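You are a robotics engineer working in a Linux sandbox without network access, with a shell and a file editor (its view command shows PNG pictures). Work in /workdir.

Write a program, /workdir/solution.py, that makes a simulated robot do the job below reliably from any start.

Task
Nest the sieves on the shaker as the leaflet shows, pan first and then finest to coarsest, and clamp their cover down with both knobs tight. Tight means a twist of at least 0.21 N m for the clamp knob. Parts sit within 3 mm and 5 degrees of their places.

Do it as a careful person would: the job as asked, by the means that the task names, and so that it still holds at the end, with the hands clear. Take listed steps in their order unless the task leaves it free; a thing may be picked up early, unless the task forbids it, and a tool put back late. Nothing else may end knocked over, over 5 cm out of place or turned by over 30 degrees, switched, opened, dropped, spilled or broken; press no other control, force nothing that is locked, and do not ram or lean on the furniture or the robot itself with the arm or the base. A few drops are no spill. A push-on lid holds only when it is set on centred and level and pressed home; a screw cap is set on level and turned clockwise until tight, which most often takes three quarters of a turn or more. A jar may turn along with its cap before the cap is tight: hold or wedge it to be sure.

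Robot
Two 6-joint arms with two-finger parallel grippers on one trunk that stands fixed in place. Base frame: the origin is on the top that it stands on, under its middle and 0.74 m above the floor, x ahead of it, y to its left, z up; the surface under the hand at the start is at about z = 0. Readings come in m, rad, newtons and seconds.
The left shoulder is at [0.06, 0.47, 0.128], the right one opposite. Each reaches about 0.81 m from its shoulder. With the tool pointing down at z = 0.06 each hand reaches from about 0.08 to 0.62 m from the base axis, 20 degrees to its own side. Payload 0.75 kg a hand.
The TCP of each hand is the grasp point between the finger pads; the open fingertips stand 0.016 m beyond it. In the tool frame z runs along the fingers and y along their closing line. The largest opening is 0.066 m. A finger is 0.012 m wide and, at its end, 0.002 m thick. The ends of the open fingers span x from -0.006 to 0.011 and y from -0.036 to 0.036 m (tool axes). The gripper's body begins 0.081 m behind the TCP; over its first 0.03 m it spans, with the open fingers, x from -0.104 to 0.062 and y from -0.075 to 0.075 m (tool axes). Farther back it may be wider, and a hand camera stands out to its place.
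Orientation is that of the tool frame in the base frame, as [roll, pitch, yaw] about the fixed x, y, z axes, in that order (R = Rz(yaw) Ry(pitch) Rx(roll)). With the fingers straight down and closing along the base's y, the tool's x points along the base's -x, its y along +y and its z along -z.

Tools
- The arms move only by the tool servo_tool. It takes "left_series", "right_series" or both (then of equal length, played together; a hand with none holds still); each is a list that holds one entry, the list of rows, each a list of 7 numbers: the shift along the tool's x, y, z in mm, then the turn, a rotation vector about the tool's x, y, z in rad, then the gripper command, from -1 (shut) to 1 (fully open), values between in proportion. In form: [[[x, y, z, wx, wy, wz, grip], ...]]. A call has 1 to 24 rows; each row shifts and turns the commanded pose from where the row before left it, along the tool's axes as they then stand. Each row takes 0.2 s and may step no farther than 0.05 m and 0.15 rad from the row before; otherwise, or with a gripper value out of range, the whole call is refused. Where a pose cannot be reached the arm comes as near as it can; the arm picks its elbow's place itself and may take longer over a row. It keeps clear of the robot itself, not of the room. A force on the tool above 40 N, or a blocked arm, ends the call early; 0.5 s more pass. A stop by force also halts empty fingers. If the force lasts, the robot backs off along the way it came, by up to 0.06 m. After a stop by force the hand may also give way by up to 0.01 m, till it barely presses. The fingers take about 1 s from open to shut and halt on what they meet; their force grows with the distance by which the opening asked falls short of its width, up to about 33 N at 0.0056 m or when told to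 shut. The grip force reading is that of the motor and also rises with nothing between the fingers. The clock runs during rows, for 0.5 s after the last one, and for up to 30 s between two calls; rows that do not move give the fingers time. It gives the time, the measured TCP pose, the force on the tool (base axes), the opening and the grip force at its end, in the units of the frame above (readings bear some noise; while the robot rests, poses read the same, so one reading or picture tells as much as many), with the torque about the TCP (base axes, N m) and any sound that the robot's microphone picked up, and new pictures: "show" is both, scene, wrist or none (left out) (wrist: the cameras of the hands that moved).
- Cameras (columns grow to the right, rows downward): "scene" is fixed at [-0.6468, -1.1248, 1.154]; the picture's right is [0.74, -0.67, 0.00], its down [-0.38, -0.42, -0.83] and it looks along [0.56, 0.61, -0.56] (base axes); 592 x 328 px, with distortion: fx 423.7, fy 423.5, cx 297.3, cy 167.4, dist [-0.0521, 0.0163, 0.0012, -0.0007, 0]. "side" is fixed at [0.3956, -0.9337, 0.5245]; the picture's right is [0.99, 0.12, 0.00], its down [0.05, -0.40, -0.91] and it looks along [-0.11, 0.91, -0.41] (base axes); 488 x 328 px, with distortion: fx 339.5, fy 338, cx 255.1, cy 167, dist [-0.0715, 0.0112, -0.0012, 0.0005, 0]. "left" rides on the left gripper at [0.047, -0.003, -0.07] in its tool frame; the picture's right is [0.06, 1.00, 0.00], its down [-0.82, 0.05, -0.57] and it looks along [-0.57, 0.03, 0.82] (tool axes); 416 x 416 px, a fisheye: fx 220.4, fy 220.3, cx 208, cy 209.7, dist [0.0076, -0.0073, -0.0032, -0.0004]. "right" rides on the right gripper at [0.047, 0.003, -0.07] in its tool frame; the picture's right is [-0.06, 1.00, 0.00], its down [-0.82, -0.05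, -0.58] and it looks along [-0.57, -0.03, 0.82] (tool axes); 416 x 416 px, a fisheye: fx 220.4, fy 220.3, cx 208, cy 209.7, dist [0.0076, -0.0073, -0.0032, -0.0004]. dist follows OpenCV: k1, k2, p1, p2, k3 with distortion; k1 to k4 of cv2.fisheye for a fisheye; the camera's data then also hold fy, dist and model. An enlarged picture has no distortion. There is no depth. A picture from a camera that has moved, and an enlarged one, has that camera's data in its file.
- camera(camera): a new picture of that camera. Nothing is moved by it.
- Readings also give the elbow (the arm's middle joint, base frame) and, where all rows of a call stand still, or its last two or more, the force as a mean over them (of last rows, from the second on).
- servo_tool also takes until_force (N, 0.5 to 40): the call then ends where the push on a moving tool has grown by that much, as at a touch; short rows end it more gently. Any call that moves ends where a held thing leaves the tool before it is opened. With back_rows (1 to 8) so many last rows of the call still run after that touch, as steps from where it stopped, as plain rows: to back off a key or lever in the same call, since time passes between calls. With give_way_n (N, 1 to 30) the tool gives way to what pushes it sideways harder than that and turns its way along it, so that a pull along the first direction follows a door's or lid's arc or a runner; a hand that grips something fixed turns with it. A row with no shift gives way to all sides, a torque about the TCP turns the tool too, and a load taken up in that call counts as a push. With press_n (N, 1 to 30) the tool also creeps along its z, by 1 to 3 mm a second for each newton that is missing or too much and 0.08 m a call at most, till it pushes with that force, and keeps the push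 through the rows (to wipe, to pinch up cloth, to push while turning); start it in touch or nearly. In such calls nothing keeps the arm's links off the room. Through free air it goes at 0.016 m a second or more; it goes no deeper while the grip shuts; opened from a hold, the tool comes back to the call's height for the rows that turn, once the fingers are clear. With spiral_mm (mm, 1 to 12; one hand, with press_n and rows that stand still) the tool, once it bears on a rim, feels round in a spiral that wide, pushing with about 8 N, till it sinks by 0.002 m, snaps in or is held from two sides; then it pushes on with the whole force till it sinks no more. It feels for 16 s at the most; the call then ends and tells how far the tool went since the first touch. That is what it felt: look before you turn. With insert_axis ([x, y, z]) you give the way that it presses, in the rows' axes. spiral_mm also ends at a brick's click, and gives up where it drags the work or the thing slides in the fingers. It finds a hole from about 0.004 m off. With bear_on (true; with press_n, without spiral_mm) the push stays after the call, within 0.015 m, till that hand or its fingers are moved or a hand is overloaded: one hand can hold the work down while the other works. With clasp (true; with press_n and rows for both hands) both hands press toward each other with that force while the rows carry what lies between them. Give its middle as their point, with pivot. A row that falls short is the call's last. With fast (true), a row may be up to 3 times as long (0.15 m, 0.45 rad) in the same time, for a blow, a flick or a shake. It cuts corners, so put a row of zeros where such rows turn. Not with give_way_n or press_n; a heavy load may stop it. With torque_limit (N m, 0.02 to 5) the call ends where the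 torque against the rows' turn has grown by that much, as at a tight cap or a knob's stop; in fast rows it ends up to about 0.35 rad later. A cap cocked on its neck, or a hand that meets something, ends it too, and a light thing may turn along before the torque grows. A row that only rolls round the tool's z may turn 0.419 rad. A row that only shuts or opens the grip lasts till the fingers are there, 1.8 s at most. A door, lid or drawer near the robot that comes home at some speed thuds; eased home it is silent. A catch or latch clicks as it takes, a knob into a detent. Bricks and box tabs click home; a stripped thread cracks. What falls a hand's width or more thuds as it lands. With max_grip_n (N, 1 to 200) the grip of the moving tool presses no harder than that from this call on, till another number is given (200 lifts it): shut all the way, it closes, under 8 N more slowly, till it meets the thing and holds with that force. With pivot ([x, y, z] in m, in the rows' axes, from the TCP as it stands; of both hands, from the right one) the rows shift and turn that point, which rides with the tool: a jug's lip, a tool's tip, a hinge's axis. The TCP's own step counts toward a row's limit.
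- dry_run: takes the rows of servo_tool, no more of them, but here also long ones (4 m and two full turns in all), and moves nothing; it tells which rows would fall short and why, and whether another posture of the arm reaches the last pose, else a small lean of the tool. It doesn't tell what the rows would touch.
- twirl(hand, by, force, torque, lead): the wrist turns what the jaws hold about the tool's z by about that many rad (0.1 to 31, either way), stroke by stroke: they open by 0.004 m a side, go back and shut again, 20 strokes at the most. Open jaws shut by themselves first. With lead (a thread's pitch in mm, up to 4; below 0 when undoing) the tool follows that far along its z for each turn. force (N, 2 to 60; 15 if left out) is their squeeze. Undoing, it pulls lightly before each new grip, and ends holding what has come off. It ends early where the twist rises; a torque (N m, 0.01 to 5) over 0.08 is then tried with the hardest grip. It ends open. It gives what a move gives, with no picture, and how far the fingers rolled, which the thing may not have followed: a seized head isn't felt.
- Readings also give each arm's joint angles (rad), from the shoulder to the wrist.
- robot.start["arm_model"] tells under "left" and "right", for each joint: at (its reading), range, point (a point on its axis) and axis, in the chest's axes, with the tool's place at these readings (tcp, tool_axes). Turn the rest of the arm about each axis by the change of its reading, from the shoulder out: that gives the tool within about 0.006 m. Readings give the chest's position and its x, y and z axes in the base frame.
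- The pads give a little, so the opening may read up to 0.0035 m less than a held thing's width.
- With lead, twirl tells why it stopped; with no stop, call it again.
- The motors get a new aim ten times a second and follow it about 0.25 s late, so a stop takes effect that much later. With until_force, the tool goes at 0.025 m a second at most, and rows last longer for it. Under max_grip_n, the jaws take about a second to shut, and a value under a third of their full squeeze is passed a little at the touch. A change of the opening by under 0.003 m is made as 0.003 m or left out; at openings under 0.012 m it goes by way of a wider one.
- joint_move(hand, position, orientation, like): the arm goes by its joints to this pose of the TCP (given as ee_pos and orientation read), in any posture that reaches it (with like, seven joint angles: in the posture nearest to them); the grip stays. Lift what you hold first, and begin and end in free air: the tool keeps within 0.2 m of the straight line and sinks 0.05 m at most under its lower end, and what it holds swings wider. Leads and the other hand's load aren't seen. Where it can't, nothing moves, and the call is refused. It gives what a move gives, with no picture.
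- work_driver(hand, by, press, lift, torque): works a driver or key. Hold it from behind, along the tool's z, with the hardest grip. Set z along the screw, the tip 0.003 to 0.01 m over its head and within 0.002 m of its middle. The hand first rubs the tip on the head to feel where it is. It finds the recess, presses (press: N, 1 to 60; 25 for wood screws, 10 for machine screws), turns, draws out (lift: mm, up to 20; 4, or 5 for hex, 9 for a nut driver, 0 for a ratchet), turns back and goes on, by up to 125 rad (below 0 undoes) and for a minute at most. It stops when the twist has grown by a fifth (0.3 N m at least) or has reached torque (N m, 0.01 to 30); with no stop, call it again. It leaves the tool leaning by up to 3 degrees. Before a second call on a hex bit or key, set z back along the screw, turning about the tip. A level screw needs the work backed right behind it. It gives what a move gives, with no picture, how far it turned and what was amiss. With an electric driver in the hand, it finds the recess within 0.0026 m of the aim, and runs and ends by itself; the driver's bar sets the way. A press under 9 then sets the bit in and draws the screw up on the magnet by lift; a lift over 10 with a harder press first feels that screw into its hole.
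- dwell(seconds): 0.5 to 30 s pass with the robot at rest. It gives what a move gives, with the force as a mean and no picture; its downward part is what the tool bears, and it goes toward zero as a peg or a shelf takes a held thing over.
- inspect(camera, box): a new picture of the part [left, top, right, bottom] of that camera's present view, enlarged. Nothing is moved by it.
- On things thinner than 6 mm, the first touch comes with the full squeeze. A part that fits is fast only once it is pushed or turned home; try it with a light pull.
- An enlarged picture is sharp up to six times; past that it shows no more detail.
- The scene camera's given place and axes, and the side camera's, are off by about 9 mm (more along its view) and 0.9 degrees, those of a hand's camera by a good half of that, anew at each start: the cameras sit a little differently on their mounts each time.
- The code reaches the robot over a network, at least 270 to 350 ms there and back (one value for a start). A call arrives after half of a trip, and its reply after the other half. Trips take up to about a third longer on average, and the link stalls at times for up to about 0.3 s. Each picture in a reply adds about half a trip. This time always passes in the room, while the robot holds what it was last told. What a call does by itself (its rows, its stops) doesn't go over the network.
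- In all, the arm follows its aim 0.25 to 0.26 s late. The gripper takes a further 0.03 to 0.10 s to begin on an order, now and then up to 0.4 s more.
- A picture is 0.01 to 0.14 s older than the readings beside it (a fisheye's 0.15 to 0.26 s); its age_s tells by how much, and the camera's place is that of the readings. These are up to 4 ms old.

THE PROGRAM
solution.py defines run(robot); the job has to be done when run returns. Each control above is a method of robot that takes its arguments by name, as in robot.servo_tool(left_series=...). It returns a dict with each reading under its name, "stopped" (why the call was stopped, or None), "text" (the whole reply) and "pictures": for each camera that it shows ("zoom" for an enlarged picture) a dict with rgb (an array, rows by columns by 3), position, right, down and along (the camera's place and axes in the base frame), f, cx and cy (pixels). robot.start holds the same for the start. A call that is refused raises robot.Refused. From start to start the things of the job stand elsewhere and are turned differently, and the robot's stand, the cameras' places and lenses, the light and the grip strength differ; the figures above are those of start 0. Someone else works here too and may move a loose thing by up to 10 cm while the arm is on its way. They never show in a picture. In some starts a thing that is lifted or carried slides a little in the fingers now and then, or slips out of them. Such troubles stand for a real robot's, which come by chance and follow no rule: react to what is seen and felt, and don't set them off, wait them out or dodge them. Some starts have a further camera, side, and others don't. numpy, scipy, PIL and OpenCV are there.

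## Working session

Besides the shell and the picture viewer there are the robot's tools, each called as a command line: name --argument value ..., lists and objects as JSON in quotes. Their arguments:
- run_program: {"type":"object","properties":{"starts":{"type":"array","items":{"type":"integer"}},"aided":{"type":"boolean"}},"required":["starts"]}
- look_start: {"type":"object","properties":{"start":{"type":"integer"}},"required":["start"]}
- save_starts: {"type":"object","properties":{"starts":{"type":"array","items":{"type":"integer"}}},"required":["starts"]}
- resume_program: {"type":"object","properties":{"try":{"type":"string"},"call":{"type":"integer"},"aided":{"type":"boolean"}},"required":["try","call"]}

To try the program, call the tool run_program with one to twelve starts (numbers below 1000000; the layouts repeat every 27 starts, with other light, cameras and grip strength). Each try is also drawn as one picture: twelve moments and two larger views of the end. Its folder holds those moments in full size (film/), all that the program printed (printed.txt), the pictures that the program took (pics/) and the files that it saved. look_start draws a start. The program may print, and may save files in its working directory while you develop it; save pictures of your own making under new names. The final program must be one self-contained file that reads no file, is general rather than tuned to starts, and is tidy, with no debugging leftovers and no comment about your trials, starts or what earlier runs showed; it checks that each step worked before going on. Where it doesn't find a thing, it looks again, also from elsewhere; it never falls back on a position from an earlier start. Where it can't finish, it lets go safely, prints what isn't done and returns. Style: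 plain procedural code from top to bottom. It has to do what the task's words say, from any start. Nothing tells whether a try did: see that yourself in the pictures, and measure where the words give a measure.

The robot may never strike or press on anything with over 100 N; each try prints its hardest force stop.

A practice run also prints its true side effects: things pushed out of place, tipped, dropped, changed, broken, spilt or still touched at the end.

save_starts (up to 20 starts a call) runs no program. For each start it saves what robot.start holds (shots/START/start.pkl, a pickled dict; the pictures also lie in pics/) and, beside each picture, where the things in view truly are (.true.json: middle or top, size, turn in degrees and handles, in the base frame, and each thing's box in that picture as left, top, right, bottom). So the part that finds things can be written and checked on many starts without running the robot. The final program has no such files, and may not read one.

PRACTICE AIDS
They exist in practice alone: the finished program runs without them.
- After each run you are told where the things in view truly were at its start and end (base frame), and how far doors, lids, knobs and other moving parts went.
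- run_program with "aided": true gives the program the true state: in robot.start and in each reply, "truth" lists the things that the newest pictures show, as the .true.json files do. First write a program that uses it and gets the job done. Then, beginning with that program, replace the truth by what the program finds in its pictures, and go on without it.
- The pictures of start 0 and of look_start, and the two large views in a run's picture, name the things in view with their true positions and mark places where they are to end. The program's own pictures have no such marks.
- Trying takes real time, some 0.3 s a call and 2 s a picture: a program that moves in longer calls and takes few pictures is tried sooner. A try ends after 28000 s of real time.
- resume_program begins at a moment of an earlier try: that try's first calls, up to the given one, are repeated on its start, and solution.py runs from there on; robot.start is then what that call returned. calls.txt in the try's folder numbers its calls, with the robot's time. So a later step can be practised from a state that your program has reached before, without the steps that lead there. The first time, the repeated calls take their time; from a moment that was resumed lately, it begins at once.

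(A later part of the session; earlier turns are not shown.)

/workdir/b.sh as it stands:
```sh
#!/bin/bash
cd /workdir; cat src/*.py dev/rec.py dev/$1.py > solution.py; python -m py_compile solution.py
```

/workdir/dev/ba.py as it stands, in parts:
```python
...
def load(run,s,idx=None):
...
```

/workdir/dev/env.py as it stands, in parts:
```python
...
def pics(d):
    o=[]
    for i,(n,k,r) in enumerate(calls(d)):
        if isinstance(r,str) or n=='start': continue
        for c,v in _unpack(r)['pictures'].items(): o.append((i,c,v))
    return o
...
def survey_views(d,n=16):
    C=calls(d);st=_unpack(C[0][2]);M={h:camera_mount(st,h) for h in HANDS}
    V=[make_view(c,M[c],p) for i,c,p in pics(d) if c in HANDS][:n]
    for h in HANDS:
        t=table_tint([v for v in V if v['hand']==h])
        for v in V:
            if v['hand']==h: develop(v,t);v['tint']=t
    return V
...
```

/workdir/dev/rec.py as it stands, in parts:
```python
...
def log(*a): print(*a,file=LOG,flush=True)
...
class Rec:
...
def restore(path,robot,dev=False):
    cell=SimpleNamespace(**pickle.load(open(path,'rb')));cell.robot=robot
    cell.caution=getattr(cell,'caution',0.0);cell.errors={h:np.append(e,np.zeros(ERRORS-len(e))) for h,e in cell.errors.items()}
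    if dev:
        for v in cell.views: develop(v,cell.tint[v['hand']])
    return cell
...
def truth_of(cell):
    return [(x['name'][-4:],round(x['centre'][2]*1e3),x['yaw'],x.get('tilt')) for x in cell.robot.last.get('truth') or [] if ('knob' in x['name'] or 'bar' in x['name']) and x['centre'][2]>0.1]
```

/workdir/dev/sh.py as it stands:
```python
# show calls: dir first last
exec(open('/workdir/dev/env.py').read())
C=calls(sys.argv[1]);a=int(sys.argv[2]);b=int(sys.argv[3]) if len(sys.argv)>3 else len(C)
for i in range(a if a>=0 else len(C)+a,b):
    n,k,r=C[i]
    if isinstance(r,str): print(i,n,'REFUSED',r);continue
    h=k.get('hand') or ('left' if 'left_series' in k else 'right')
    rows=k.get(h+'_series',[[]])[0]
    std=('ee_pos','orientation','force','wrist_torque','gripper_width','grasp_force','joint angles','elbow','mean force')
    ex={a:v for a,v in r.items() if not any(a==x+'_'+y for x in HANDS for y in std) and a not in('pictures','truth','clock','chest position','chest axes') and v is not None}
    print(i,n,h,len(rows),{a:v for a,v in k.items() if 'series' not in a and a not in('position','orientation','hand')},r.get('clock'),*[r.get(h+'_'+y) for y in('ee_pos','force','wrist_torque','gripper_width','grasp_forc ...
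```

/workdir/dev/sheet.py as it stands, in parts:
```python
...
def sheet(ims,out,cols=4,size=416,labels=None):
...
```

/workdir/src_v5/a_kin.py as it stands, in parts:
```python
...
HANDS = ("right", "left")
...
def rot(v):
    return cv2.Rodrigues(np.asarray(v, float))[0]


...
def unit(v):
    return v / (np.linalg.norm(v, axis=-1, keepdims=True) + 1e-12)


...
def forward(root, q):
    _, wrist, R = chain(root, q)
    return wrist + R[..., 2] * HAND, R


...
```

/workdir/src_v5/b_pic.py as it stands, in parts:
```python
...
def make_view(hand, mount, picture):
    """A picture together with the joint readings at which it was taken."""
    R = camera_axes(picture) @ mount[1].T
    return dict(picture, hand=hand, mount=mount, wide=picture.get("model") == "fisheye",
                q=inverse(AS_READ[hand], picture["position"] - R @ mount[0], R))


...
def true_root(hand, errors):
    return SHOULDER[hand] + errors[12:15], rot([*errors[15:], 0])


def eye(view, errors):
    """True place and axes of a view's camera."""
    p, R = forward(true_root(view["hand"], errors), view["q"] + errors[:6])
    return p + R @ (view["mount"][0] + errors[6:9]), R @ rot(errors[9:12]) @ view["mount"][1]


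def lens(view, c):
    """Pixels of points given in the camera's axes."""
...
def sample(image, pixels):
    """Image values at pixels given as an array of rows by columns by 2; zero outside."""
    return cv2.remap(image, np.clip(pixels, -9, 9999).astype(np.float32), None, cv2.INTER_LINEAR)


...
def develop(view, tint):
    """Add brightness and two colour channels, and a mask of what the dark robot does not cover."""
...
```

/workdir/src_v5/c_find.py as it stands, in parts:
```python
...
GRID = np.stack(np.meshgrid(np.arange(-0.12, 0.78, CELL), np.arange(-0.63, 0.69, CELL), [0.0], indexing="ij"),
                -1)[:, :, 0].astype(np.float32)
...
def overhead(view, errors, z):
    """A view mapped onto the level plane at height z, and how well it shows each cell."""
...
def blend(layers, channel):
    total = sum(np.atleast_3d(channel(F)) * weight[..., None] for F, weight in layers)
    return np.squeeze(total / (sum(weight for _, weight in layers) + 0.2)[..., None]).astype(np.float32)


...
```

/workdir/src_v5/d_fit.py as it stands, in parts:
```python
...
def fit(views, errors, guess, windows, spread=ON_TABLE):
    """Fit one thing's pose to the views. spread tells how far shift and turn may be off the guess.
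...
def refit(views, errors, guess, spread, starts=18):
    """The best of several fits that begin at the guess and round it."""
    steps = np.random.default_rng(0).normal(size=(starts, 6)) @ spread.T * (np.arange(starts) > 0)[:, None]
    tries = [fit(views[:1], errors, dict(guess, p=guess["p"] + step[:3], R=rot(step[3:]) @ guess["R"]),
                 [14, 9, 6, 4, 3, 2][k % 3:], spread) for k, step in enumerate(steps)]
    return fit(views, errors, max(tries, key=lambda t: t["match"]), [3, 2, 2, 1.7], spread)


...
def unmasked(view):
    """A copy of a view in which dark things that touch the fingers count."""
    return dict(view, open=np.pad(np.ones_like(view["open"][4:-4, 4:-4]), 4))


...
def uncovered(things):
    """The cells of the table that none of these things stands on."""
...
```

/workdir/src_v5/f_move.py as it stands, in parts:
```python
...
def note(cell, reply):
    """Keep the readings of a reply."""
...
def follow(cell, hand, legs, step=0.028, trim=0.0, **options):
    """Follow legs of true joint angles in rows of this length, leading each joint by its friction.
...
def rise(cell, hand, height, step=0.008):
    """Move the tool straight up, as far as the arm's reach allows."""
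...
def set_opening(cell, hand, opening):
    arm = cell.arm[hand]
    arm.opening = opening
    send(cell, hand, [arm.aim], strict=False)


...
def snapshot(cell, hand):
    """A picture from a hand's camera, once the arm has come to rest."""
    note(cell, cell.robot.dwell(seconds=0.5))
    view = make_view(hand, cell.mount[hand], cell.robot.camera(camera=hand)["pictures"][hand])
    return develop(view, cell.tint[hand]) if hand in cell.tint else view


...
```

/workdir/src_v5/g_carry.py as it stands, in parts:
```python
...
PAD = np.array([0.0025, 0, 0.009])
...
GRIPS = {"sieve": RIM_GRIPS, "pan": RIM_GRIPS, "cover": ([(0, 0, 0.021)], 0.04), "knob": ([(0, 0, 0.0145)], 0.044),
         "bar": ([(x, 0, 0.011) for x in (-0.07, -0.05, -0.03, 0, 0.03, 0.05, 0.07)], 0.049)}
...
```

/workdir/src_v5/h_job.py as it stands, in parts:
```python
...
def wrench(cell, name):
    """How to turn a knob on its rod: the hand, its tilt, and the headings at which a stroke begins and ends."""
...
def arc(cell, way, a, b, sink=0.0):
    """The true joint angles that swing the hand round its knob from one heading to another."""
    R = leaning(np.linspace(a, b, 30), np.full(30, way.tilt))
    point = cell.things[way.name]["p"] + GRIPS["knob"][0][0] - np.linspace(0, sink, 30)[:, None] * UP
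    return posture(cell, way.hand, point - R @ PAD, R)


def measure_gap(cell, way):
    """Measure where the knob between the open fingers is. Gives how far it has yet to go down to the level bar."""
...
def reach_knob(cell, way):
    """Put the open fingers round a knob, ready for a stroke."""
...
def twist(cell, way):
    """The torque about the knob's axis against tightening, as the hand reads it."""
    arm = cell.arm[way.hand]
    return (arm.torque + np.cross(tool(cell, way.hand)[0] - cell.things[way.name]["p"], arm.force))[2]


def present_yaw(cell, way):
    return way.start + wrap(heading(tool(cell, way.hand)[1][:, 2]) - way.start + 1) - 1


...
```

View /workdir/v/a.png

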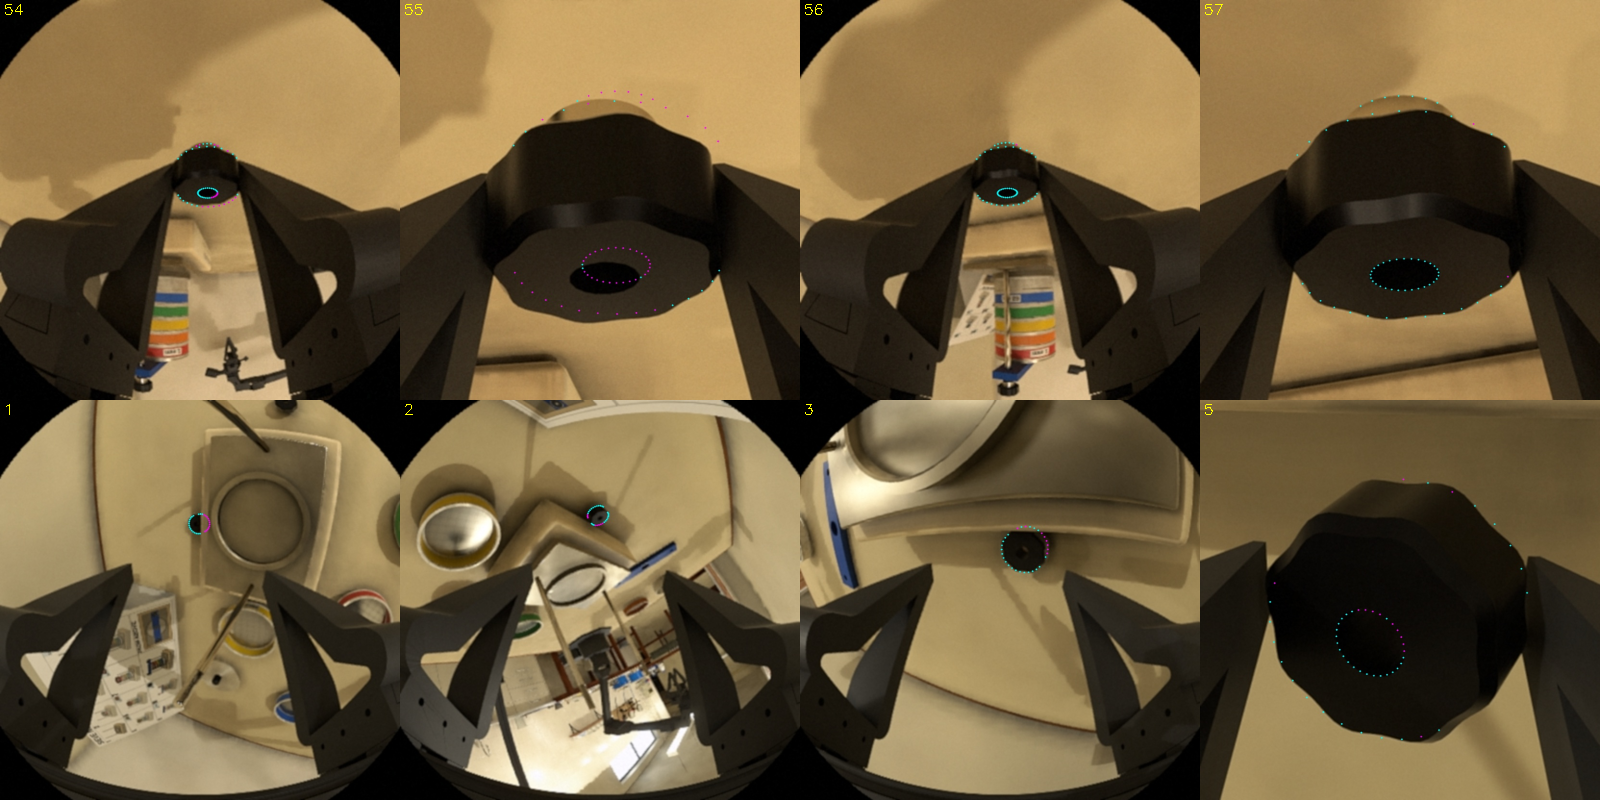

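```bash
cd /workdir; cat > dev/t62.py <<'E'
exec(open('/workdir/dev/env.py').read())
def refit2(views, errors, guess, spread, starts=18):
    steps = np.random.default_rng(0).normal(size=(starts, 6)) @ spread.T * (np.arange(starts) > 0)[:, None]
    tries = [fit(views[:1], errors, dict(guess, p=guess["p"] + step[:3], R=rot(step[3:]) @ guess["R"]),
                 [14, 9, 6, 4, 3, 2][k % 3:], spread) for k, step in enumerate(steps)]
    tries = sorted(tries, key=lambda t: -t["match"])[:5 if len(views) > 1 else 1]
    return max((fit(views, errors, t, [5, 4, 3, 2, 2, 1.7][k % 2 * 2:], spread) for k, t in enumerate(tries)), key=lambda t: t["match"])
out=[]
for d in sorted(glob.glob('runs/036_*')):
    C=None
    for f in sorted(glob.glob(d+'/k*_knob?.jpg')):
        k=int(f.split('/k')[1][:3]);v,th,err,tint=pickle.load(open(f'{d}/k{k:03d}.pkl','rb'))
        if v['wide']: continue
        w,th0,_,_=pickle.load(open(f'{d}/k{k-1:03d}.pkl','rb'))
        if not w['wide'] or not np.allclose(w['q'],v['q'],atol=0.003): continue
        V=[unmasked(develop(x,tint[x['hand']])) for x in (w,v)]
        p,R=forward(true_root(v['hand'],err[v['hand']]),v['q']+err[v['hand']][:6]);t=th[0]
        def infing(slide,swing):
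            lever=t['p']-p-R@PAD;turns=R*[0.025,swing,0.025]
            return np.block([[R*[slide,0.0012,slide],np.cross(turns.T,lever).T],[np.zeros((3,3)),turns]])
        S=infing(0.0025,0.06);g=dict(t,p=t['p']+np.random.default_rng(k).normal(size=3)*0.0012)
        a,b=refit(V,err,g,S),refit2(V,err,g,S);out.append((t['match'],a['match'],b['match']))
        if min(out[-1])<0.6: print(d,k,np.round(out[-1],2),((b['p']-t['p'])*1e3).round(1))
print(len(out),np.mean(out,0),np.min(out,0))
E
OMP_NUM_THREADS=1 python dev/t62.py; grep -h "tight\|loose" runs/036_start{27,28,34,39}/log.txt | sed 's/, 0.0[0-9]*)/)/g; s/\[(. bar.*//' | cut -c1-200
```

```text
runs/036_start51 5 [0.57 0.57 0.58] [ 0.2  0.3 -0. ]
runs/036_start51 7 [0.54 0.54 0.54] [-0.   0.1 -0.1]
99 [0.7754 0.775  0.7782] [0.5436 0.5412 0.5426]
   tight idle 0.15 [(0.22), (0.22), (0.2), (0.24), (0.18), (0.17), (0.11), (0.13), (0.11), (0.15), (0.19), (0.56)] 
   loose idle 0.17 [(0.06), (0.03), (-0.0), (0.02), (0.0), (-0.04), (0.02), (0.06), (0.07), (0.05), (0.03), (0.1)] 
   loose idle 0.18 [(-0.01), (0.09), (0.06), (0.05), (-0.03), (-0.07), (0.02), (0.06), (0.1), (0.05), (0.1), (0.08)] 
   loose idle 0.17 [(0.11), (0.11), (0.11), (0.1), (0.01), (-0.07), (0.07), (0.1), (0.09), (0.12), (0.16), (0.2)] 
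   loose idle 0.22 [(0.05), (0.06), (0.01), (0.04), (-0.02), (-0.06), (0.04), (0.0), (0.07), (0.06), (0.09), (0.12)] 
   loose idle 0.20 [(0.13), (0.15), (0.11), (0.07), (0.05), (0.02), (0.07), (0.11), (0.15), (0.15), (0.13), (0.15)] 
   loose idle 0.19 [(0.2), (0.22), (0.19), (0.13), (0.1), (0.05), (0.15), (0.17), (0.24), (0.27), (0.23), (0.26)] 
   tight idle 0.19 [(0.19), (0.23), (0.59)] 
   tight idle 0.19 [(0.63)] 
   loose idle 0.18 [(0.08), (0.14), (0.12), (0.06), (0.1), (0.09), (0.02), (0.02), (0.03), (0.04), (0.06), (0.08), (0.09), (0.14), (0.14), (0.18), (0.18), (0.14)] 
   tight idle 0.20 [(0.14), (0.12), (0.17), (0.13), (0.12), (0.16), (0.16), (0.13), (0.14), (0.5)] 
   loose idle 0.30 [(0.1), (0.07), (0.06), (0.05), (0.01), (-0.07), (-0.07), (0.01), (-0.0), (0.05), (0.09), (0.11)] 
   loose idle 0.26 [(0.17), (0.15), (0.14), (0.11), (0.02), (0.01), (0.01), (0.05), (0.09), (0.15), (0.15), (0.15)] 
   loose idle 0.27 [(0.22), (0.2), (0.16), (0.1), (0.15), (0.07), (0.07), (0.08), (0.16), (0.18), (0.23), (0.27)] 
   tight idle 0.29 [(0.33), (0.28), (0.29), (0.2), (0.16), (0.11), (0.14), (0.16), (0.25), (0.27), (0.33), (0.37)] 
   tight idle 0.17 [(0.2), (0.05), (0.59)] 
   loose idle 0.19 [(0.17), (0.19), (0.16), (0.16), (0.13), (0.1), (0.09), (0.02), (-0.03), (0.0), (0.08), (0.08), (0.11), (0.16), (0.15), (0.18), (0.18), (0.24)] 
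   tight idle 0.14 [(0.32), (0.28), (0.28), (0.33), (0.75)] 
   loose idle 0.12 [(0.1), (0.08), (0.1), (0.12), (0.1), (0.11), (0.09), (0.07), (0.09), (0.1), (0.13), (0.15), (0.16), (0.16), (0.16), (0.17), (0.19), (0.17)] 
   tight idle 0.08 [(0.2), (0.21), (0.18), (0.17), (0.24), (0.19), (0.22), (0.23), (0.18), (0.21), (0.22), (0.27), (0.28), (0.37)] 
   tight idle 0.19 [(0.59)] 
   tight idle 0.19 [(0.17), (0.19), (0.22), (0.19), (0.21), (0.22), (0.15), (0.17), (0.17), (0.16), (0.23), (0.27), (0.53)] 
   loose idle 0.20 [(0.1), (0.09), (0.13), (0.05), (0.05), (-0.0), (0.05), (0.07), (0.1), (0.11), (0.1), (0.18)] 
   loose idle 0.19 [(0.09), (0.09), (0.13), (0.09), (0.1), (0.02), (0.09), (0.06), (0.13), (0.15), (0.17), (0.18)] 
   loose idle 0.21 [(0.1), (0.13), (0.12), (0.13), (0.09), (0.11), (0.12), (0.12), (0.18), (0.23), (0.24), (0.24)] 
   tight idle 0.15 [(0.31), (0.34)] 
   tight idle 0.15 [(0.69)] 
```

```bash
cd /workdir; cat > dev/t63.py <<'E'
exec(open('/workdir/dev/env.py').read())
ims=[];names=[]
for d in sorted(glob.glob('runs/036_*')+glob.glob('runs/031_*')):
    c=restore(d+'/cell_0.pkl',None);V=survey_views(d);sh=c.things['shaker']
    blue=blend([overhead(v,c.errors[v['hand']],0.005) for v in V],lambda F:F[...,2])
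    pap=(GRID[...,0]>c.leaflet[0]+0.02)&(GRID[...,0]<c.leaflet[0]+0.1)&(GRID[...,1]>c.leaflet[1]+0.03)&(GRID[...,1]<c.leaflet[1]+0.2)
    tab=uncovered(c.things.values())&(GRID[...,0]>0.15)&(GRID[...,0]<0.55)&(np.abs(GRID[...,1])<0.4)
    print(d,'shaker like %.2f match %.2f refit %.2f'%(sh['likeness'],sh['match'],fit(V,c.errors,sh,[1.2])['match']),'leaflet',(c.leaflet-sh['p'][:2]).round(3),'paper',np.percentile(blue[pap],[20,50]).round(2),'table',np.percentile(blue[tab],[50,95]).round(2),'least',min((round(t['match'],2),n) for n,t in c.things.items()))
    # rectified leaflet
    u,w=np.meshgrid(np.linspace(0.40,-0.02,420),np.linspace(0.32,0,320))
    P=np.stack([c.leaflet[0]+0.005+w*0.58,c.leaflet[1]+u,w*0.81],-1);best=None
    for i,cam,pic in pics(d):
        if cam not in HANDS: continue
        v=make_view(cam,c.mount[cam],pic);pl,ax=eye(v,c.errors[cam]);m=(P[160,210]-pl)@ax
        n=np.array([-0.81,0,0.58]);s=(unit(pl-P[160,210])@n)/np.linalg.norm(m)*(np.hypot(*(lens(v,m)-[208,140]))<110)
        if best is None or s>best[0]: best=s,v,pl,ax
    s,v,pl,ax=best;ims.append(sample(v['rgb'],lens(v,(P-pl)@ax)));names.append(d[9:])
sheet(ims,'/workdir/v/a.png',5,380,names)
E
OMP_NUM_THREADS=1 python dev/t63.py
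```

```text
runs/031_start12 shaker like 0.59 match 0.60 refit 0.64 leaflet [0.111 0.115] paper [0.07 0.13] table [-0.01  0.04] least (np.float64(0.48), 'yellow')
runs/031_start13 shaker like 0.62 match 0.66 refit 0.67 leaflet [0.125 0.172] paper [0.08 0.14] table [-0.01  0.17] least (np.float64(0.59), 'yellow')
runs/031_start15 shaker like 0.57 match 0.59 refit 0.60 leaflet [0.127 0.095] paper [0.07 0.13] table [-0.01  0.05] least (np.float64(0.54), 'blue')
runs/031_start17 shaker like 0.63 match 0.63 refit 0.66 leaflet [0.084 0.164] paper [0.05 0.13] table [-0.01  0.02] least (np.float64(0.51), 'blue')
runs/031_start2 shaker like 0.60 match 0.65 refit 0.65 leaflet [0.104 0.074] paper [0.05 0.13] table [-0.01  0.01] least (np.float64(0.5), 'blue')
runs/031_start24 shaker like 0.61 match 0.62 refit 0.64 leaflet [0.132 0.162] paper [0.04 0.12] table [-0.01  0.02] least (np.float64(0.49), 'knob 2')
runs/031_start26 shaker like 0.61 match 0.66 refit 0.67 leaflet [0.128 0.137] paper [0.06 0.14] table [-0.01  0.01] least (np.float64(0.53), 'blue')
runs/031_start4 shaker like 0.63 match 0.63 refit 0.65 leaflet [0.128 0.05 ] paper [0.06 0.13] table [-0.01  0.01] least (np.float64(0.54), 'blue')
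runs/036_start27 shaker like 0.62 match 0.66 refit 0.67 leaflet [0.138 0.101] paper [0.06 0.13] table [-0.01  0.02] least (np.float64(0.53), 'red')
runs/036_start28 shaker like 0.62 match 0.64 refit 0.66 leaflet [0.129 0.086] paper [0.06 0.14] table [-0.02  0.01] least (np.float64(0.54), 'blue')
runs/036_start32 shaker like 0.62 match 0.68 refit 0.69 leaflet [0.125 0.121] paper [0.06 0.13] table [-0.01  0.01] least (np.float64(0.52), 'red')
runs/036_start33 shaker like 0.62 match 0.67 refit 0.69 leaflet [0.114 0.17 ] paper [0.05 0.13] table [-0.02  0.02] least (np.float64(0.55), 'blue')
runs/036_start34 shaker like 0.60 match 0.65 refit 0.66 leaflet [0.117 0.15 ] paper [0.06 0.14] table [-0.02  0.02] least (np.float64(0.58), 'blue')
runs/036_start37 shaker like 0.61 match 0.65 refit 0.68 leaflet [0.12 0.12] paper [0.06 0.13] table [-0.02  0.01] least (np.float64(0.53), 'blue')
runs/036_start38 shaker like 0.56 match 0.56 refit 0.59 leaflet [0.132 0.066] paper [0.07 0.13] table [-0.01  0.01] least (np.float64(0.48), 'blue')
runs/036_start39 shaker like 0.62 match 0.68 refit 0.70 leaflet [0.109 0.12 ] paper [0.06 0.13] table [-0.01  0.04] least (np.float64(0.44), 'yellow')
runs/036_start41 shaker like 0.60 match 0.64 refit 0.66 leaflet [0.104 0.192] paper [0.05 0.13] table [-0.01  0.02] least (np.float64(0.55), 'blue')
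runs/036_start43 shaker like 0.63 match 0.68 refit 0.69 leaflet [0.105 0.057] paper [0.07 0.15] table [-0.02  0.02] least (np.float64(0.47), 'blue')
runs/036_start51 shaker like 0.59 match 0.62 refit 0.64 leaflet [0.133 0.161] paper [0.05 0.13] table [-0.01  0.01] least (np.float64(0.46), 'knob 2')
runs/036_start52 shaker like 0.60 match 0.67 refit 0.69 leaflet [0.127 0.13 ] paper [0.05 0.12] table [-0.02  0.01] least (np.float64(0.57), 'blue')
```

View /workdir/v/a.png

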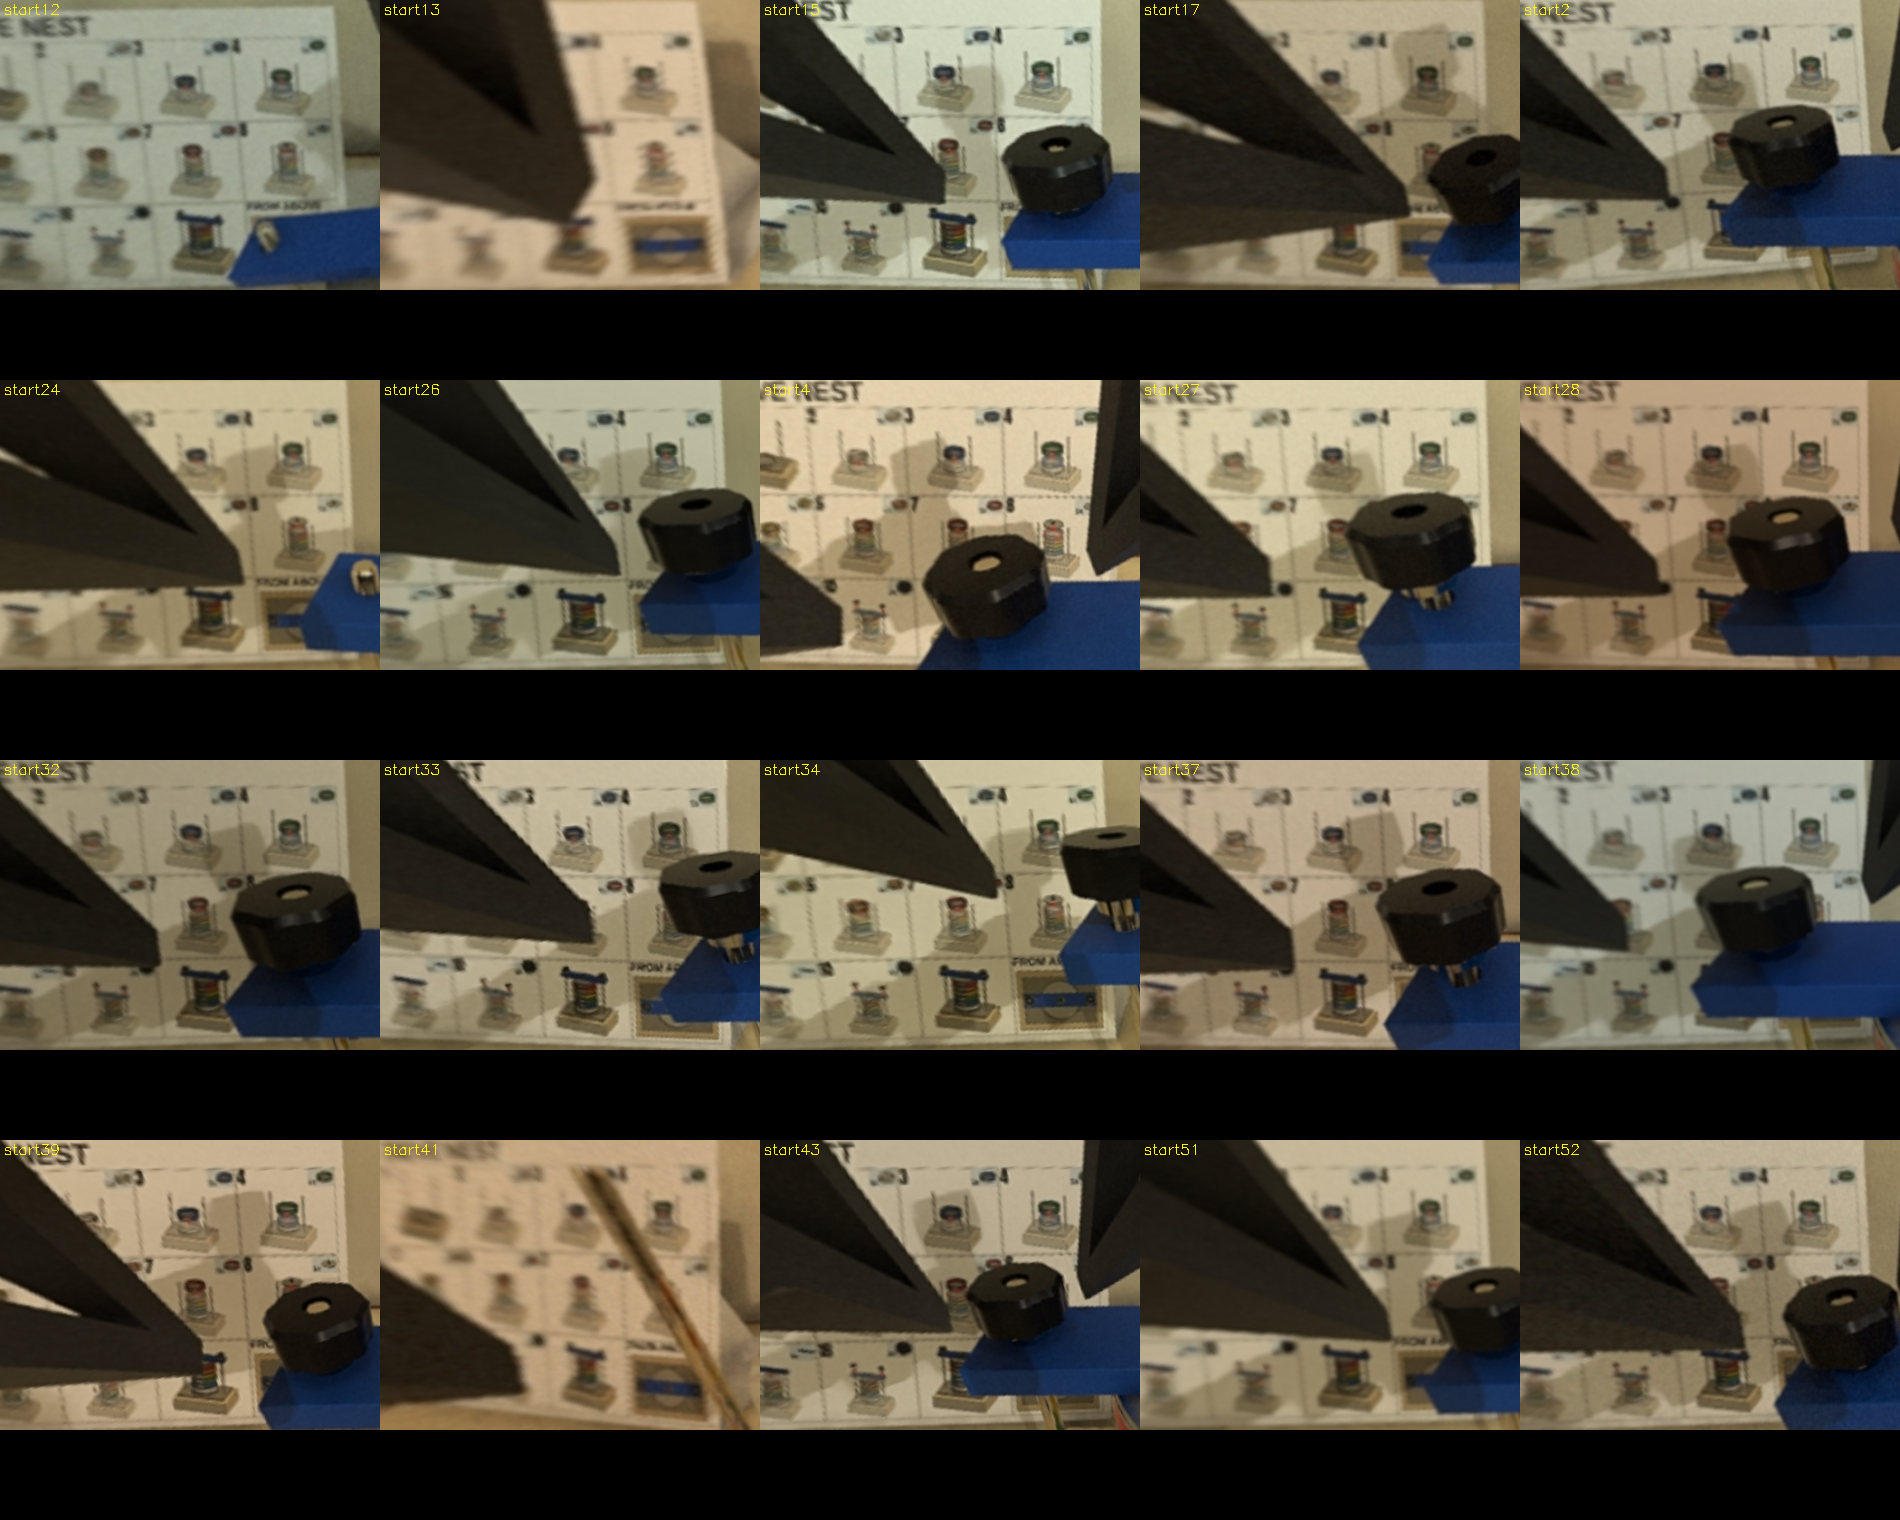

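```bash
cd /workdir; cat > dev/t64.py <<'E'
import glob,re,sys
import numpy as np
for d in sys.argv[1:]:
    o=[];first=None;n=0
    for l in open(d+'/log.txt'):
        m=re.match(r'\s+(tight|loose) idle (\S+) (\[.*?\)\]) (.*)',l)
        if not m: continue
        v=np.array([a for a,b in eval(m[3])])+float(m[2]);n+=len(v)
        if first is None: first=v
        if m[1]=='tight':
            k=len(v)-1;o.append('%3d steps: first %.2f before %.2f end %.2f idle %s'%(n,first[min(max(k-1,0),len(first)-1)],v[k-1] if k else np.nan,v[k],m[2]));first=None;n=0
    print(d[9:],' | '.join(o))
E
python dev/t64.py runs/036_* runs/031_start{2,4,13,15,17,26}; grep -n "SAVED 14\|wrench" runs/036_start39/log.txt; grep "tight" runs/036_start39/log.txt | tail -2 | cut -c1-250
```

```text
start27  12 steps: first 0.34 before 0.34 end 0.71 idle 0.15 |  75 steps: first 0.20 before 0.42 end 0.78 idle 0.19 |   1 steps: first 0.82 before nan end 0.82 idle 0.19
start28  28 steps: first 0.21 before 0.34 end 0.70 idle 0.20 |  48 steps: first 0.39 before 0.62 end 0.66 idle 0.29 |   3 steps: first 0.22 before 0.22 end 0.76 idle 0.17
start32  16 steps: first 0.52 before 0.52 end 0.91 idle 0.20 |  45 steps: first 0.31 before 0.52 end 0.73 idle 0.21 |   4 steps: first 0.17 before 0.17 end 0.84 idle 0.20 |   2 steps: first 0.27 before 0.27 end 0.67 idle 0.21
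start33  35 steps: first 0.34 before 0.53 end 0.58 idle 0.22 |  72 steps: first 0.27 before 0.54 end 0.58 idle 0.21 |   1 steps: first 0.67 before nan end 0.67 idle 0.19
start34  23 steps: first 0.35 before 0.47 end 0.89 idle 0.14 |  32 steps: first 0.28 before 0.36 end 0.45 idle 0.08 |   1 steps: first 0.78 before nan end 0.78 idle 0.19
start37  15 steps: first 0.44 before 0.44 end 0.65 idle 0.18 |  46 steps: first 0.25 before 0.49 end 0.71 idle 0.23 |   3 steps: first 0.25 before 0.25 end 0.81 idle 0.20
start38  20 steps: first 0.45 before 0.63 end 0.69 idle 0.31 |  60 steps: first 0.27 before 0.47 end 0.51 idle 0.14 |   1 steps: first 0.73 before nan end 0.73 idle 0.27
start39  13 steps: first 0.46 before 0.46 end 0.72 idle 0.19 |  38 steps: first 0.30 before 0.46 end 0.49 idle 0.15 |   1 steps: first 0.84 before nan end 0.84 idle 0.15
start41  11 steps: first 0.31 before 0.31 end 0.70 idle 0.23 |  22 steps: first 0.24 before 0.34 end 0.48 idle 0.12 |   1 steps: first 0.66 before nan end 0.66 idle 0.19
start43  14 steps: first 0.47 before 0.47 end 0.85 idle 0.17 |  37 steps: first 0.34 before nan end 0.83 idle 0.16 |   2 steps: first 0.44 before 0.44 end 0.77 idle 0.13
start51   4 steps: first 0.33 before 0.33 end 0.47 idle 0.06 |  46 steps: first 0.21 before 0.45 end 0.70 idle 0.18 |   4 steps: first 0.19 before 0.19 end 0.58 idle 0.16 |   4 steps: first 0.21 before 0.21 end 0.67 idle 0.21 |   1 steps: first 0.61 before nan end 0.61 idle 0.19
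start52  41 steps: first 0.19 before 0.37 end 0.89 idle 0.08 |  25 steps: first 0.34 before nan end 0.53 idle 0.17 |   1 steps: first 0.52 before nan end 0.52 idle 0.12
start2  22 steps: first 0.21 before 0.49 end 0.50 idle 0.16 |  23 steps: first 0.38 before 0.47 end 0.70 idle 0.21 |   1 steps: first 0.51 before nan end 0.51 idle 0.16
start4   1 steps: first 0.52 before nan end 0.52 idle 0.16 |  34 steps: first 0.25 before 0.38 end 0.47 idle 0.13 |   1 steps: first 0.61 before nan end 0.61 idle 0.15
start13   1 steps: first 0.56 before nan end 0.56 idle 0.13 |  19 steps: first 0.32 before nan end 0.50 idle 0.15 |   1 steps: first 0.54 before nan end 0.54 idle 0.18
start15  16 steps: first 0.51 before 0.51 end 0.58 idle 0.19 |  12 steps: first 0.51 before 0.51 end 0.60 idle 0.18 |   4 steps: first 0.35 before 0.35 end 0.61 idle 0.21 |   1 steps: first 0.57 before nan end 0.57 idle 0.16
start17  16 steps: first 0.41 before 0.41 end 0.52 idle 0.12 |   9 steps: first 0.47 before 0.47 end 0.49 idle 0.15 |   3 steps: first 0.25 before 0.25 end 0.48 idle 0.14
start26   1 steps: first 0.74 before nan end 0.74 idle 0.19 |   1 steps: first 0.54 before nan end 0.54 idle 0.19 |  35 steps: first 0.35 before 0.43 end 0.52 idle 0.17 |   1 steps: first 0.85 before nan end 0.85 idle 0.16
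198:wrench knob 1 (np.float64(0.17118754762894092), 'right') [ 35. 100.  10.] call 428
230:wrench knob 2 (np.float64(0.23962982051295478), 'left') [  30.   20. -115.] call 491
257:wrench knob 2 (np.float64(0.23962982051295478), 'left') [  30.   20. -115.] call 544
258:wrench knob 1 (np.float64(0.17118754762894092), 'right') [ 35. 100.  10.] call 544
271:SAVED 14 call 628 clock 1359.3
   tight idle 0.15 [(0.31, 0.027), (0.34, 0.027)] [(' bar', 217, 90.0, 0), ('knob', 234, -160.0, 0), ('knob', 232, 173.0, 0)]
   tight idle 0.15 [(0.69, 0.0271)] [(' bar', 217, 90.0, 0), ('knob', 234, -160.0, 0), ('knob', 232, 173.0, 0)]
```

```bash
cd /workdir; cat > dev/x2.py <<'E'
def strokes(cell,way,n,sign,limit,grip=True,step=np.radians(7.5)):
    hand,arm=way.hand,cell.arm[way.hand];a,b=(way.start,way.end)[::sign]
    for _ in range(n):
        arm.opening=GRIPS['knob'][1];follow(cell,hand,[arc(cell,way,present_yaw(cell,way),a)],0.036)
        idle=twist(cell,way);arm.opening=0 if grip else arm.opening;seen=[];stop=False
        for yaw in np.arange(a,b+sign*step/2,-sign*step):
            follow(cell,hand,[arc(cell,way,yaw,yaw-sign*step)],0.02,strict=False)
            t=[x for x in truth_of(cell) if 'knob' in x[0]]
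            seen.append('%.2f(%d)'%(twist(cell,way),np.degrees(present_yaw(cell,way))))
            if abs(twist(cell,way))>limit: stop=True;break
        set_opening(cell,hand,GRIPS['knob'][1]);snapshot(cell,hand)
        log('@',way.name,'grip' if grip else 'dry',sign,'idle %.2f'%idle,' '.join(seen),truth_of(cell))
        if stop: return
def run(robot):
    robot=Rec(robot);cell=restore('../036_start39/cell_14.pkl',robot);note(cell,robot.start);cell.n0=0
    way=wrench(cell,'knob 1');reach_knob(cell,way);measure_gap(cell,way)
    strokes(cell,way,1,1,9,False)
    strokes(cell,way,6,1,0.8)
    strokes(cell,way,2,1,1.6)
    strokes(cell,way,1,-1,9,False)
    strokes(cell,way,7,-1,1.6)
    strokes(cell,way,9,1,0.8)
    rise(cell,way.hand,0.025)
E
./b.sh x2; python dev/sh.py runs/036_start39 627 630
```

```text
627 servo_tool left 2 {} 1357.7 [0.3825, 0.1054, 0.2523] [4.9, -9.9, 2.7] [0.08, 0.03, 0.17] 0.0441 0.0 {"left joints allow a turn about the tool's z of": [4.363, -1.571]}
628 servo_tool left 4 {} 1359.3 [0.3834, 0.1037, 0.2754] [-6.0, 10.4, -5.9] [-0.09, -0.12, -0.01] 0.0441 0.1 {"left joints allow a turn about the tool's z of": [4.363, -1.745]}
629 dwell right 0 {'seconds': 1.0} 1361.2 [0.3248, -0.4804, 0.2944] [3.2, 1.0, 0.2] [0.01, -0.04, 0.03] 0.0439 0.1 {}
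```

resume_program --try "036_start39" --call 628 --aided true

```text
start 39: the program ran to its end; ended at 1880 s after 371 calls; force stops 0; side effects: none; picture: runs/037_start39/film.png
truly, at the start (base frame, m): catch pan middle [0.582, -0.23, 0.015], turned 23.0 degrees; nesting sieve middle [0.194, 0.355, 0.015], turned -104.0 degrees; nesting sieve middle [0.148, -0.168, 0.015], turned 143.0 degrees; nesting sieve middle [0.411, 0.233, 0.015], turned 168.0 degrees; nesting sieve middle [0.244, -0.385, 0.015], turned -30.0 degrees; nesting sieve middle [0.201, 0.213, 0.015], turned 6.0 degrees; nest cover middle [0.37, 0.442, 0.015], turned -67.0 degrees; clamp bar middle [0.119, 0.025, 0.006], turned 110.0 degrees; clamp knob middle [0.333, -0.121, 0.011], turned -165.0 degrees; clamp knob middle [0.571, -0.092, 0.011], turned -48.0 degrees; leaflet middle [0.599, 0.38, 0.133], turned -89.0 degrees
truly, at the end (base frame, m): catch pan middle [0.385, 0.04, 0.082], turned 73.0 degrees; nesting sieve middle [0.385, 0.039, 0.104], turned 137.0 degrees; nesting sieve middle [0.385, 0.039, 0.126], turned 29.0 degrees; nesting sieve middle [0.385, 0.039, 0.148], turned 177.0 degrees; nesting sieve middle [0.385, 0.04, 0.17], turned 74.0 degrees; nesting sieve middle [0.384, 0.041, 0.191], turned 76.0 degrees; nest cover middle [0.385, 0.041, 0.216], turned -78.0 degrees; clamp bar middle [0.384, 0.039, 0.216], turned 90.0 degrees; clamp knob middle [0.385, -0.04, 0.233], turned 130.0 degrees; clamp knob middle [0.385, 0.12, 0.232], turned 174.0 degrees; leaflet middle [0.599, 0.38, 0.133], turned -89.0 degrees
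```

```bash
cd /workdir; grep "^@\|SOUND\|stopped" runs/037_start39/log.txt | cut -c1-260; tail -5 runs/037_start39/printed.txt
```

```text
@ knob 1 dry 1 idle -0.02 0.23(92) 0.18(85) 0.18(78) 0.17(70) 0.13(63) 0.11(55) 0.13(47) 0.10(39) 0.13(32) 0.19(25) 0.14(17) 0.25(9) [(' bar', 217, 90.0, 0), ('knob', 234, -160.0, 0), ('knob', 232, 173.0, 0)]
@ knob 1 grip 1 idle -0.18 0.13(92) 0.49(85) 0.45(77) 0.45(70) 0.45(62) 0.41(55) 0.46(47) 0.52(40) 0.48(32) 0.53(25) 0.53(17) 0.72(10) [(' bar', 216, 90.0, 0), ('knob', 233, 130.0, 0), ('knob', 232, 173.0, 0)]
@ knob 1 grip 1 idle -0.16 0.55(92) 0.47(85) 0.34(77) 0.19(70) 0.49(62) 0.58(55) 0.66(47) 0.46(40) 0.53(32) 0.75(24) 0.38(16) 0.68(10) [(' bar', 216, 90.0, 0), ('knob', 233, 130.0, 0), ('knob', 232, 173.0, 0)]
@ knob 1 grip 1 idle -0.20 0.56(92) 0.46(85) 0.35(77) 0.14(70) 0.53(63) 0.58(55) 0.63(47) 0.46(40) 0.53(32) 0.75(24) 0.42(17) 0.65(10) [(' bar', 216, 90.0, 0), ('knob', 233, 130.0, 0), ('knob', 232, 173.0, 0)]
@ knob 1 grip 1 idle -0.16 0.59(92) 0.48(85) 0.31(77) 0.19(70) 0.51(63) 0.63(55) 0.68(48) 0.69(40) 0.55(32) 0.81(25) [(' bar', 216, 90.0, 0), ('knob', 233, 130.0, 0), ('knob', 232, 173.0, 0)]
@ knob 1 grip 1 idle -0.20 0.54(92) 0.43(85) 0.32(77) 0.16(70) 0.50(62) 0.60(55) 0.59(47) 0.46(40) 0.45(32) 0.76(25) 0.39(17) 0.59(10) [(' bar', 216, 90.0, 0), ('knob', 233, 130.0, 0), ('knob', 232, 173.0, 0)]
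@ knob 1 grip 1 idle -0.16 0.59(92) 0.47(85) 0.35(77) 0.20(70) 0.53(62) 0.61(55) 0.68(47) 0.46(39) 0.48(32) 0.75(24) 0.44(17) 0.64(9) [(' bar', 216, 90.0, 0), ('knob', 233, 130.0, 0), ('knob', 232, 173.0, 0)]
@ knob 1 dry -1 idle 0.07 -0.21(17) -0.16(24) -0.20(32) -0.16(39) -0.11(47) -0.06(55) -0.11(62) -0.12(70) -0.14(78) -0.16(85) -0.17(93) -0.18(101) [(' bar', 216, 90.0, 0), ('knob', 233, 130.0, 0), ('knob', 232, 173.0, 0)]
@ knob 1 grip -1 idle 0.18 -0.47(17) -0.45(24) -0.45(32) -0.45(39) -0.38(47) -0.33(55) -0.32(62) -0.35(69) -0.35(77) -0.38(85) -0.34(92) -0.36(99) [(' bar', 217, 90.0, 0), ('knob', 234, -149.0, 0), ('knob', 232, 174.0, 0)]
@ knob 1 grip -1 idle 0.21 -0.41(17) -0.37(24) -0.35(32) -0.31(39) -0.33(47) -0.26(54) -0.28(62) -0.29(70) -0.29(77) -0.30(84) -0.34(92) -0.32(100) [(' bar', 217, 90.0, 1), ('knob', 234, -60.0, 0), ('knob', 232, 174.0, 0)]
@ knob 1 grip -1 idle 0.15 -0.38(16) -0.35(24) -0.34(31) -0.30(39) -0.25(46) -0.21(54) -0.23(62) -0.28(69) -0.29(77) -0.29(85) -0.32(92) -0.26(99) [(' bar', 217, 91.0, 1), ('knob', 234, 30.0, 0), ('knob', 232, 174.0, 0)]
@ knob 1 grip -1 idle 0.22 -0.32(17) -0.27(24) -0.27(31) -0.28(39) -0.23(47) -0.16(54) -0.23(62) -0.21(69) -0.29(77) -0.27(84) -0.26(92) -0.33(99) [(' bar', 217, 91.0, 1), ('knob', 234, 119.0, 0), ('knob', 232, 174.0, 0)]
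@ knob 1 grip -1 idle 0.21 -0.36(16) -0.34(24) -0.29(31) -0.24(39) -0.24(46) -0.19(54) -0.21(62) -0.25(69) -0.24(77) -0.24(84) -0.29(92) -0.28(99) [(' bar', 217, 91.0, 1), ('knob', 235, -150.0, 0), ('knob', 232, 174.0, 0)]
@ knob 1 grip -1 idle 0.25 -0.35(16) -0.31(24) -0.28(31) -0.24(39) -0.22(47) -0.14(54) -0.20(61) -0.20(69) -0.23(76) -0.28(84) -0.29(92) -0.28(99) [(' bar', 217, 91.0, 1), ('knob', 235, -60.0, 0), ('knob', 232, 174.0, 0)]
@ knob 1 grip -1 idle 0.25 -0.31(16) -0.30(23) -0.27(31) -0.27(39) -0.21(46) -0.14(54) -0.17(61) -0.23(69) -0.22(76) -0.24(84) -0.31(92) -0.30(99) [(' bar', 217, 91.0, 1), ('knob', 235, 30.0, 0), ('knob', 232, 174.0, 0)]
@ knob 1 grip 1 idle 0.16 0.21(91) 0.23(84) 0.22(77) 0.19(69) 0.16(61) 0.18(54) 0.18(47) 0.21(39) 0.25(32) 0.25(24) 0.26(17) 0.28(9) [(' bar', 217, 90.0, 1), ('knob', 235, -59.0, 0), ('knob', 232, 174.0, 0)]
@ knob 1 grip 1 idle -0.10 0.25(92) 0.21(84) 0.21(77) 0.20(69) 0.19(62) 0.17(54) 0.24(47) 0.21(39) 0.26(32) 0.26(24) 0.26(17) 0.32(9) [(' bar', 217, 90.0, 1), ('knob', 235, -148.0, 0), ('knob', 232, 174.0, 0)]
@ knob 1 grip 1 idle -0.10 0.26(92) 0.22(84) 0.26(77) 0.19(69) 0.20(62) 0.16(54) 0.23(47) 0.22(39) 0.28(32) 0.25(24) 0.30(17) 0.31(9) [(' bar', 217, 90.0, 1), ('knob', 235, 122.0, 0), ('knob', 232, 174.0, 0)]
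@ knob 1 grip 1 idle -0.14 0.27(91) 0.27(84) 0.26(77) 0.27(69) 0.21(62) 0.18(54) 0.22(47) 0.28(39) 0.30(32) 0.30(24) 0.34(17) 0.37(9) [(' bar', 217, 90.0, 1), ('knob', 234, 32.0, 0), ('knob', 232, 174.0, 0)]
@ knob 1 grip 1 idle -0.10 0.31(92) 0.30(84) 0.25(77) 0.30(69) 0.24(62) 0.26(54) 0.26(47) 0.34(39) 0.34(32) 0.34(24) 0.35(17) 0.35(10) [(' bar', 217, 90.0, 1), ('knob', 234, -57.0, 0), ('knob', 232, 174.0, 0)]
@ knob 1 grip 1 idle -0.11 0.36(91) 0.34(84) 0.33(77) 0.31(69) 0.31(62) 0.27(54) 0.34(47) 0.36(39) 0.36(32) 0.43(24) 0.43(17) 0.47(9) [(' bar', 217, 90.0, 0), ('knob', 234, -147.0, 0), ('knob', 232, 174.0, 0)]
@ knob 1 grip 1 idle -0.09 0.37(92) 0.41(84) 0.39(76) 0.42(69) 0.42(62) 0.40(54) 0.41(47) 0.47(39) 0.53(32) 0.52(24) 0.54(16) 0.68(9) [(' bar', 216, 90.0, 0), ('knob', 233, 130.0, 0), ('knob', 232, 174.0, 0)]
@ knob 1 grip 1 idle -0.14 0.56(92) 0.49(84) 0.27(77) 0.17(69) 0.60(62) 0.63(54) 0.62(47) 0.57(39) 0.55(31) 0.81(24) [(' bar', 216, 90.0, 0), ('knob', 233, 130.0, 0), ('knob', 232, 174.0, 0)]
```

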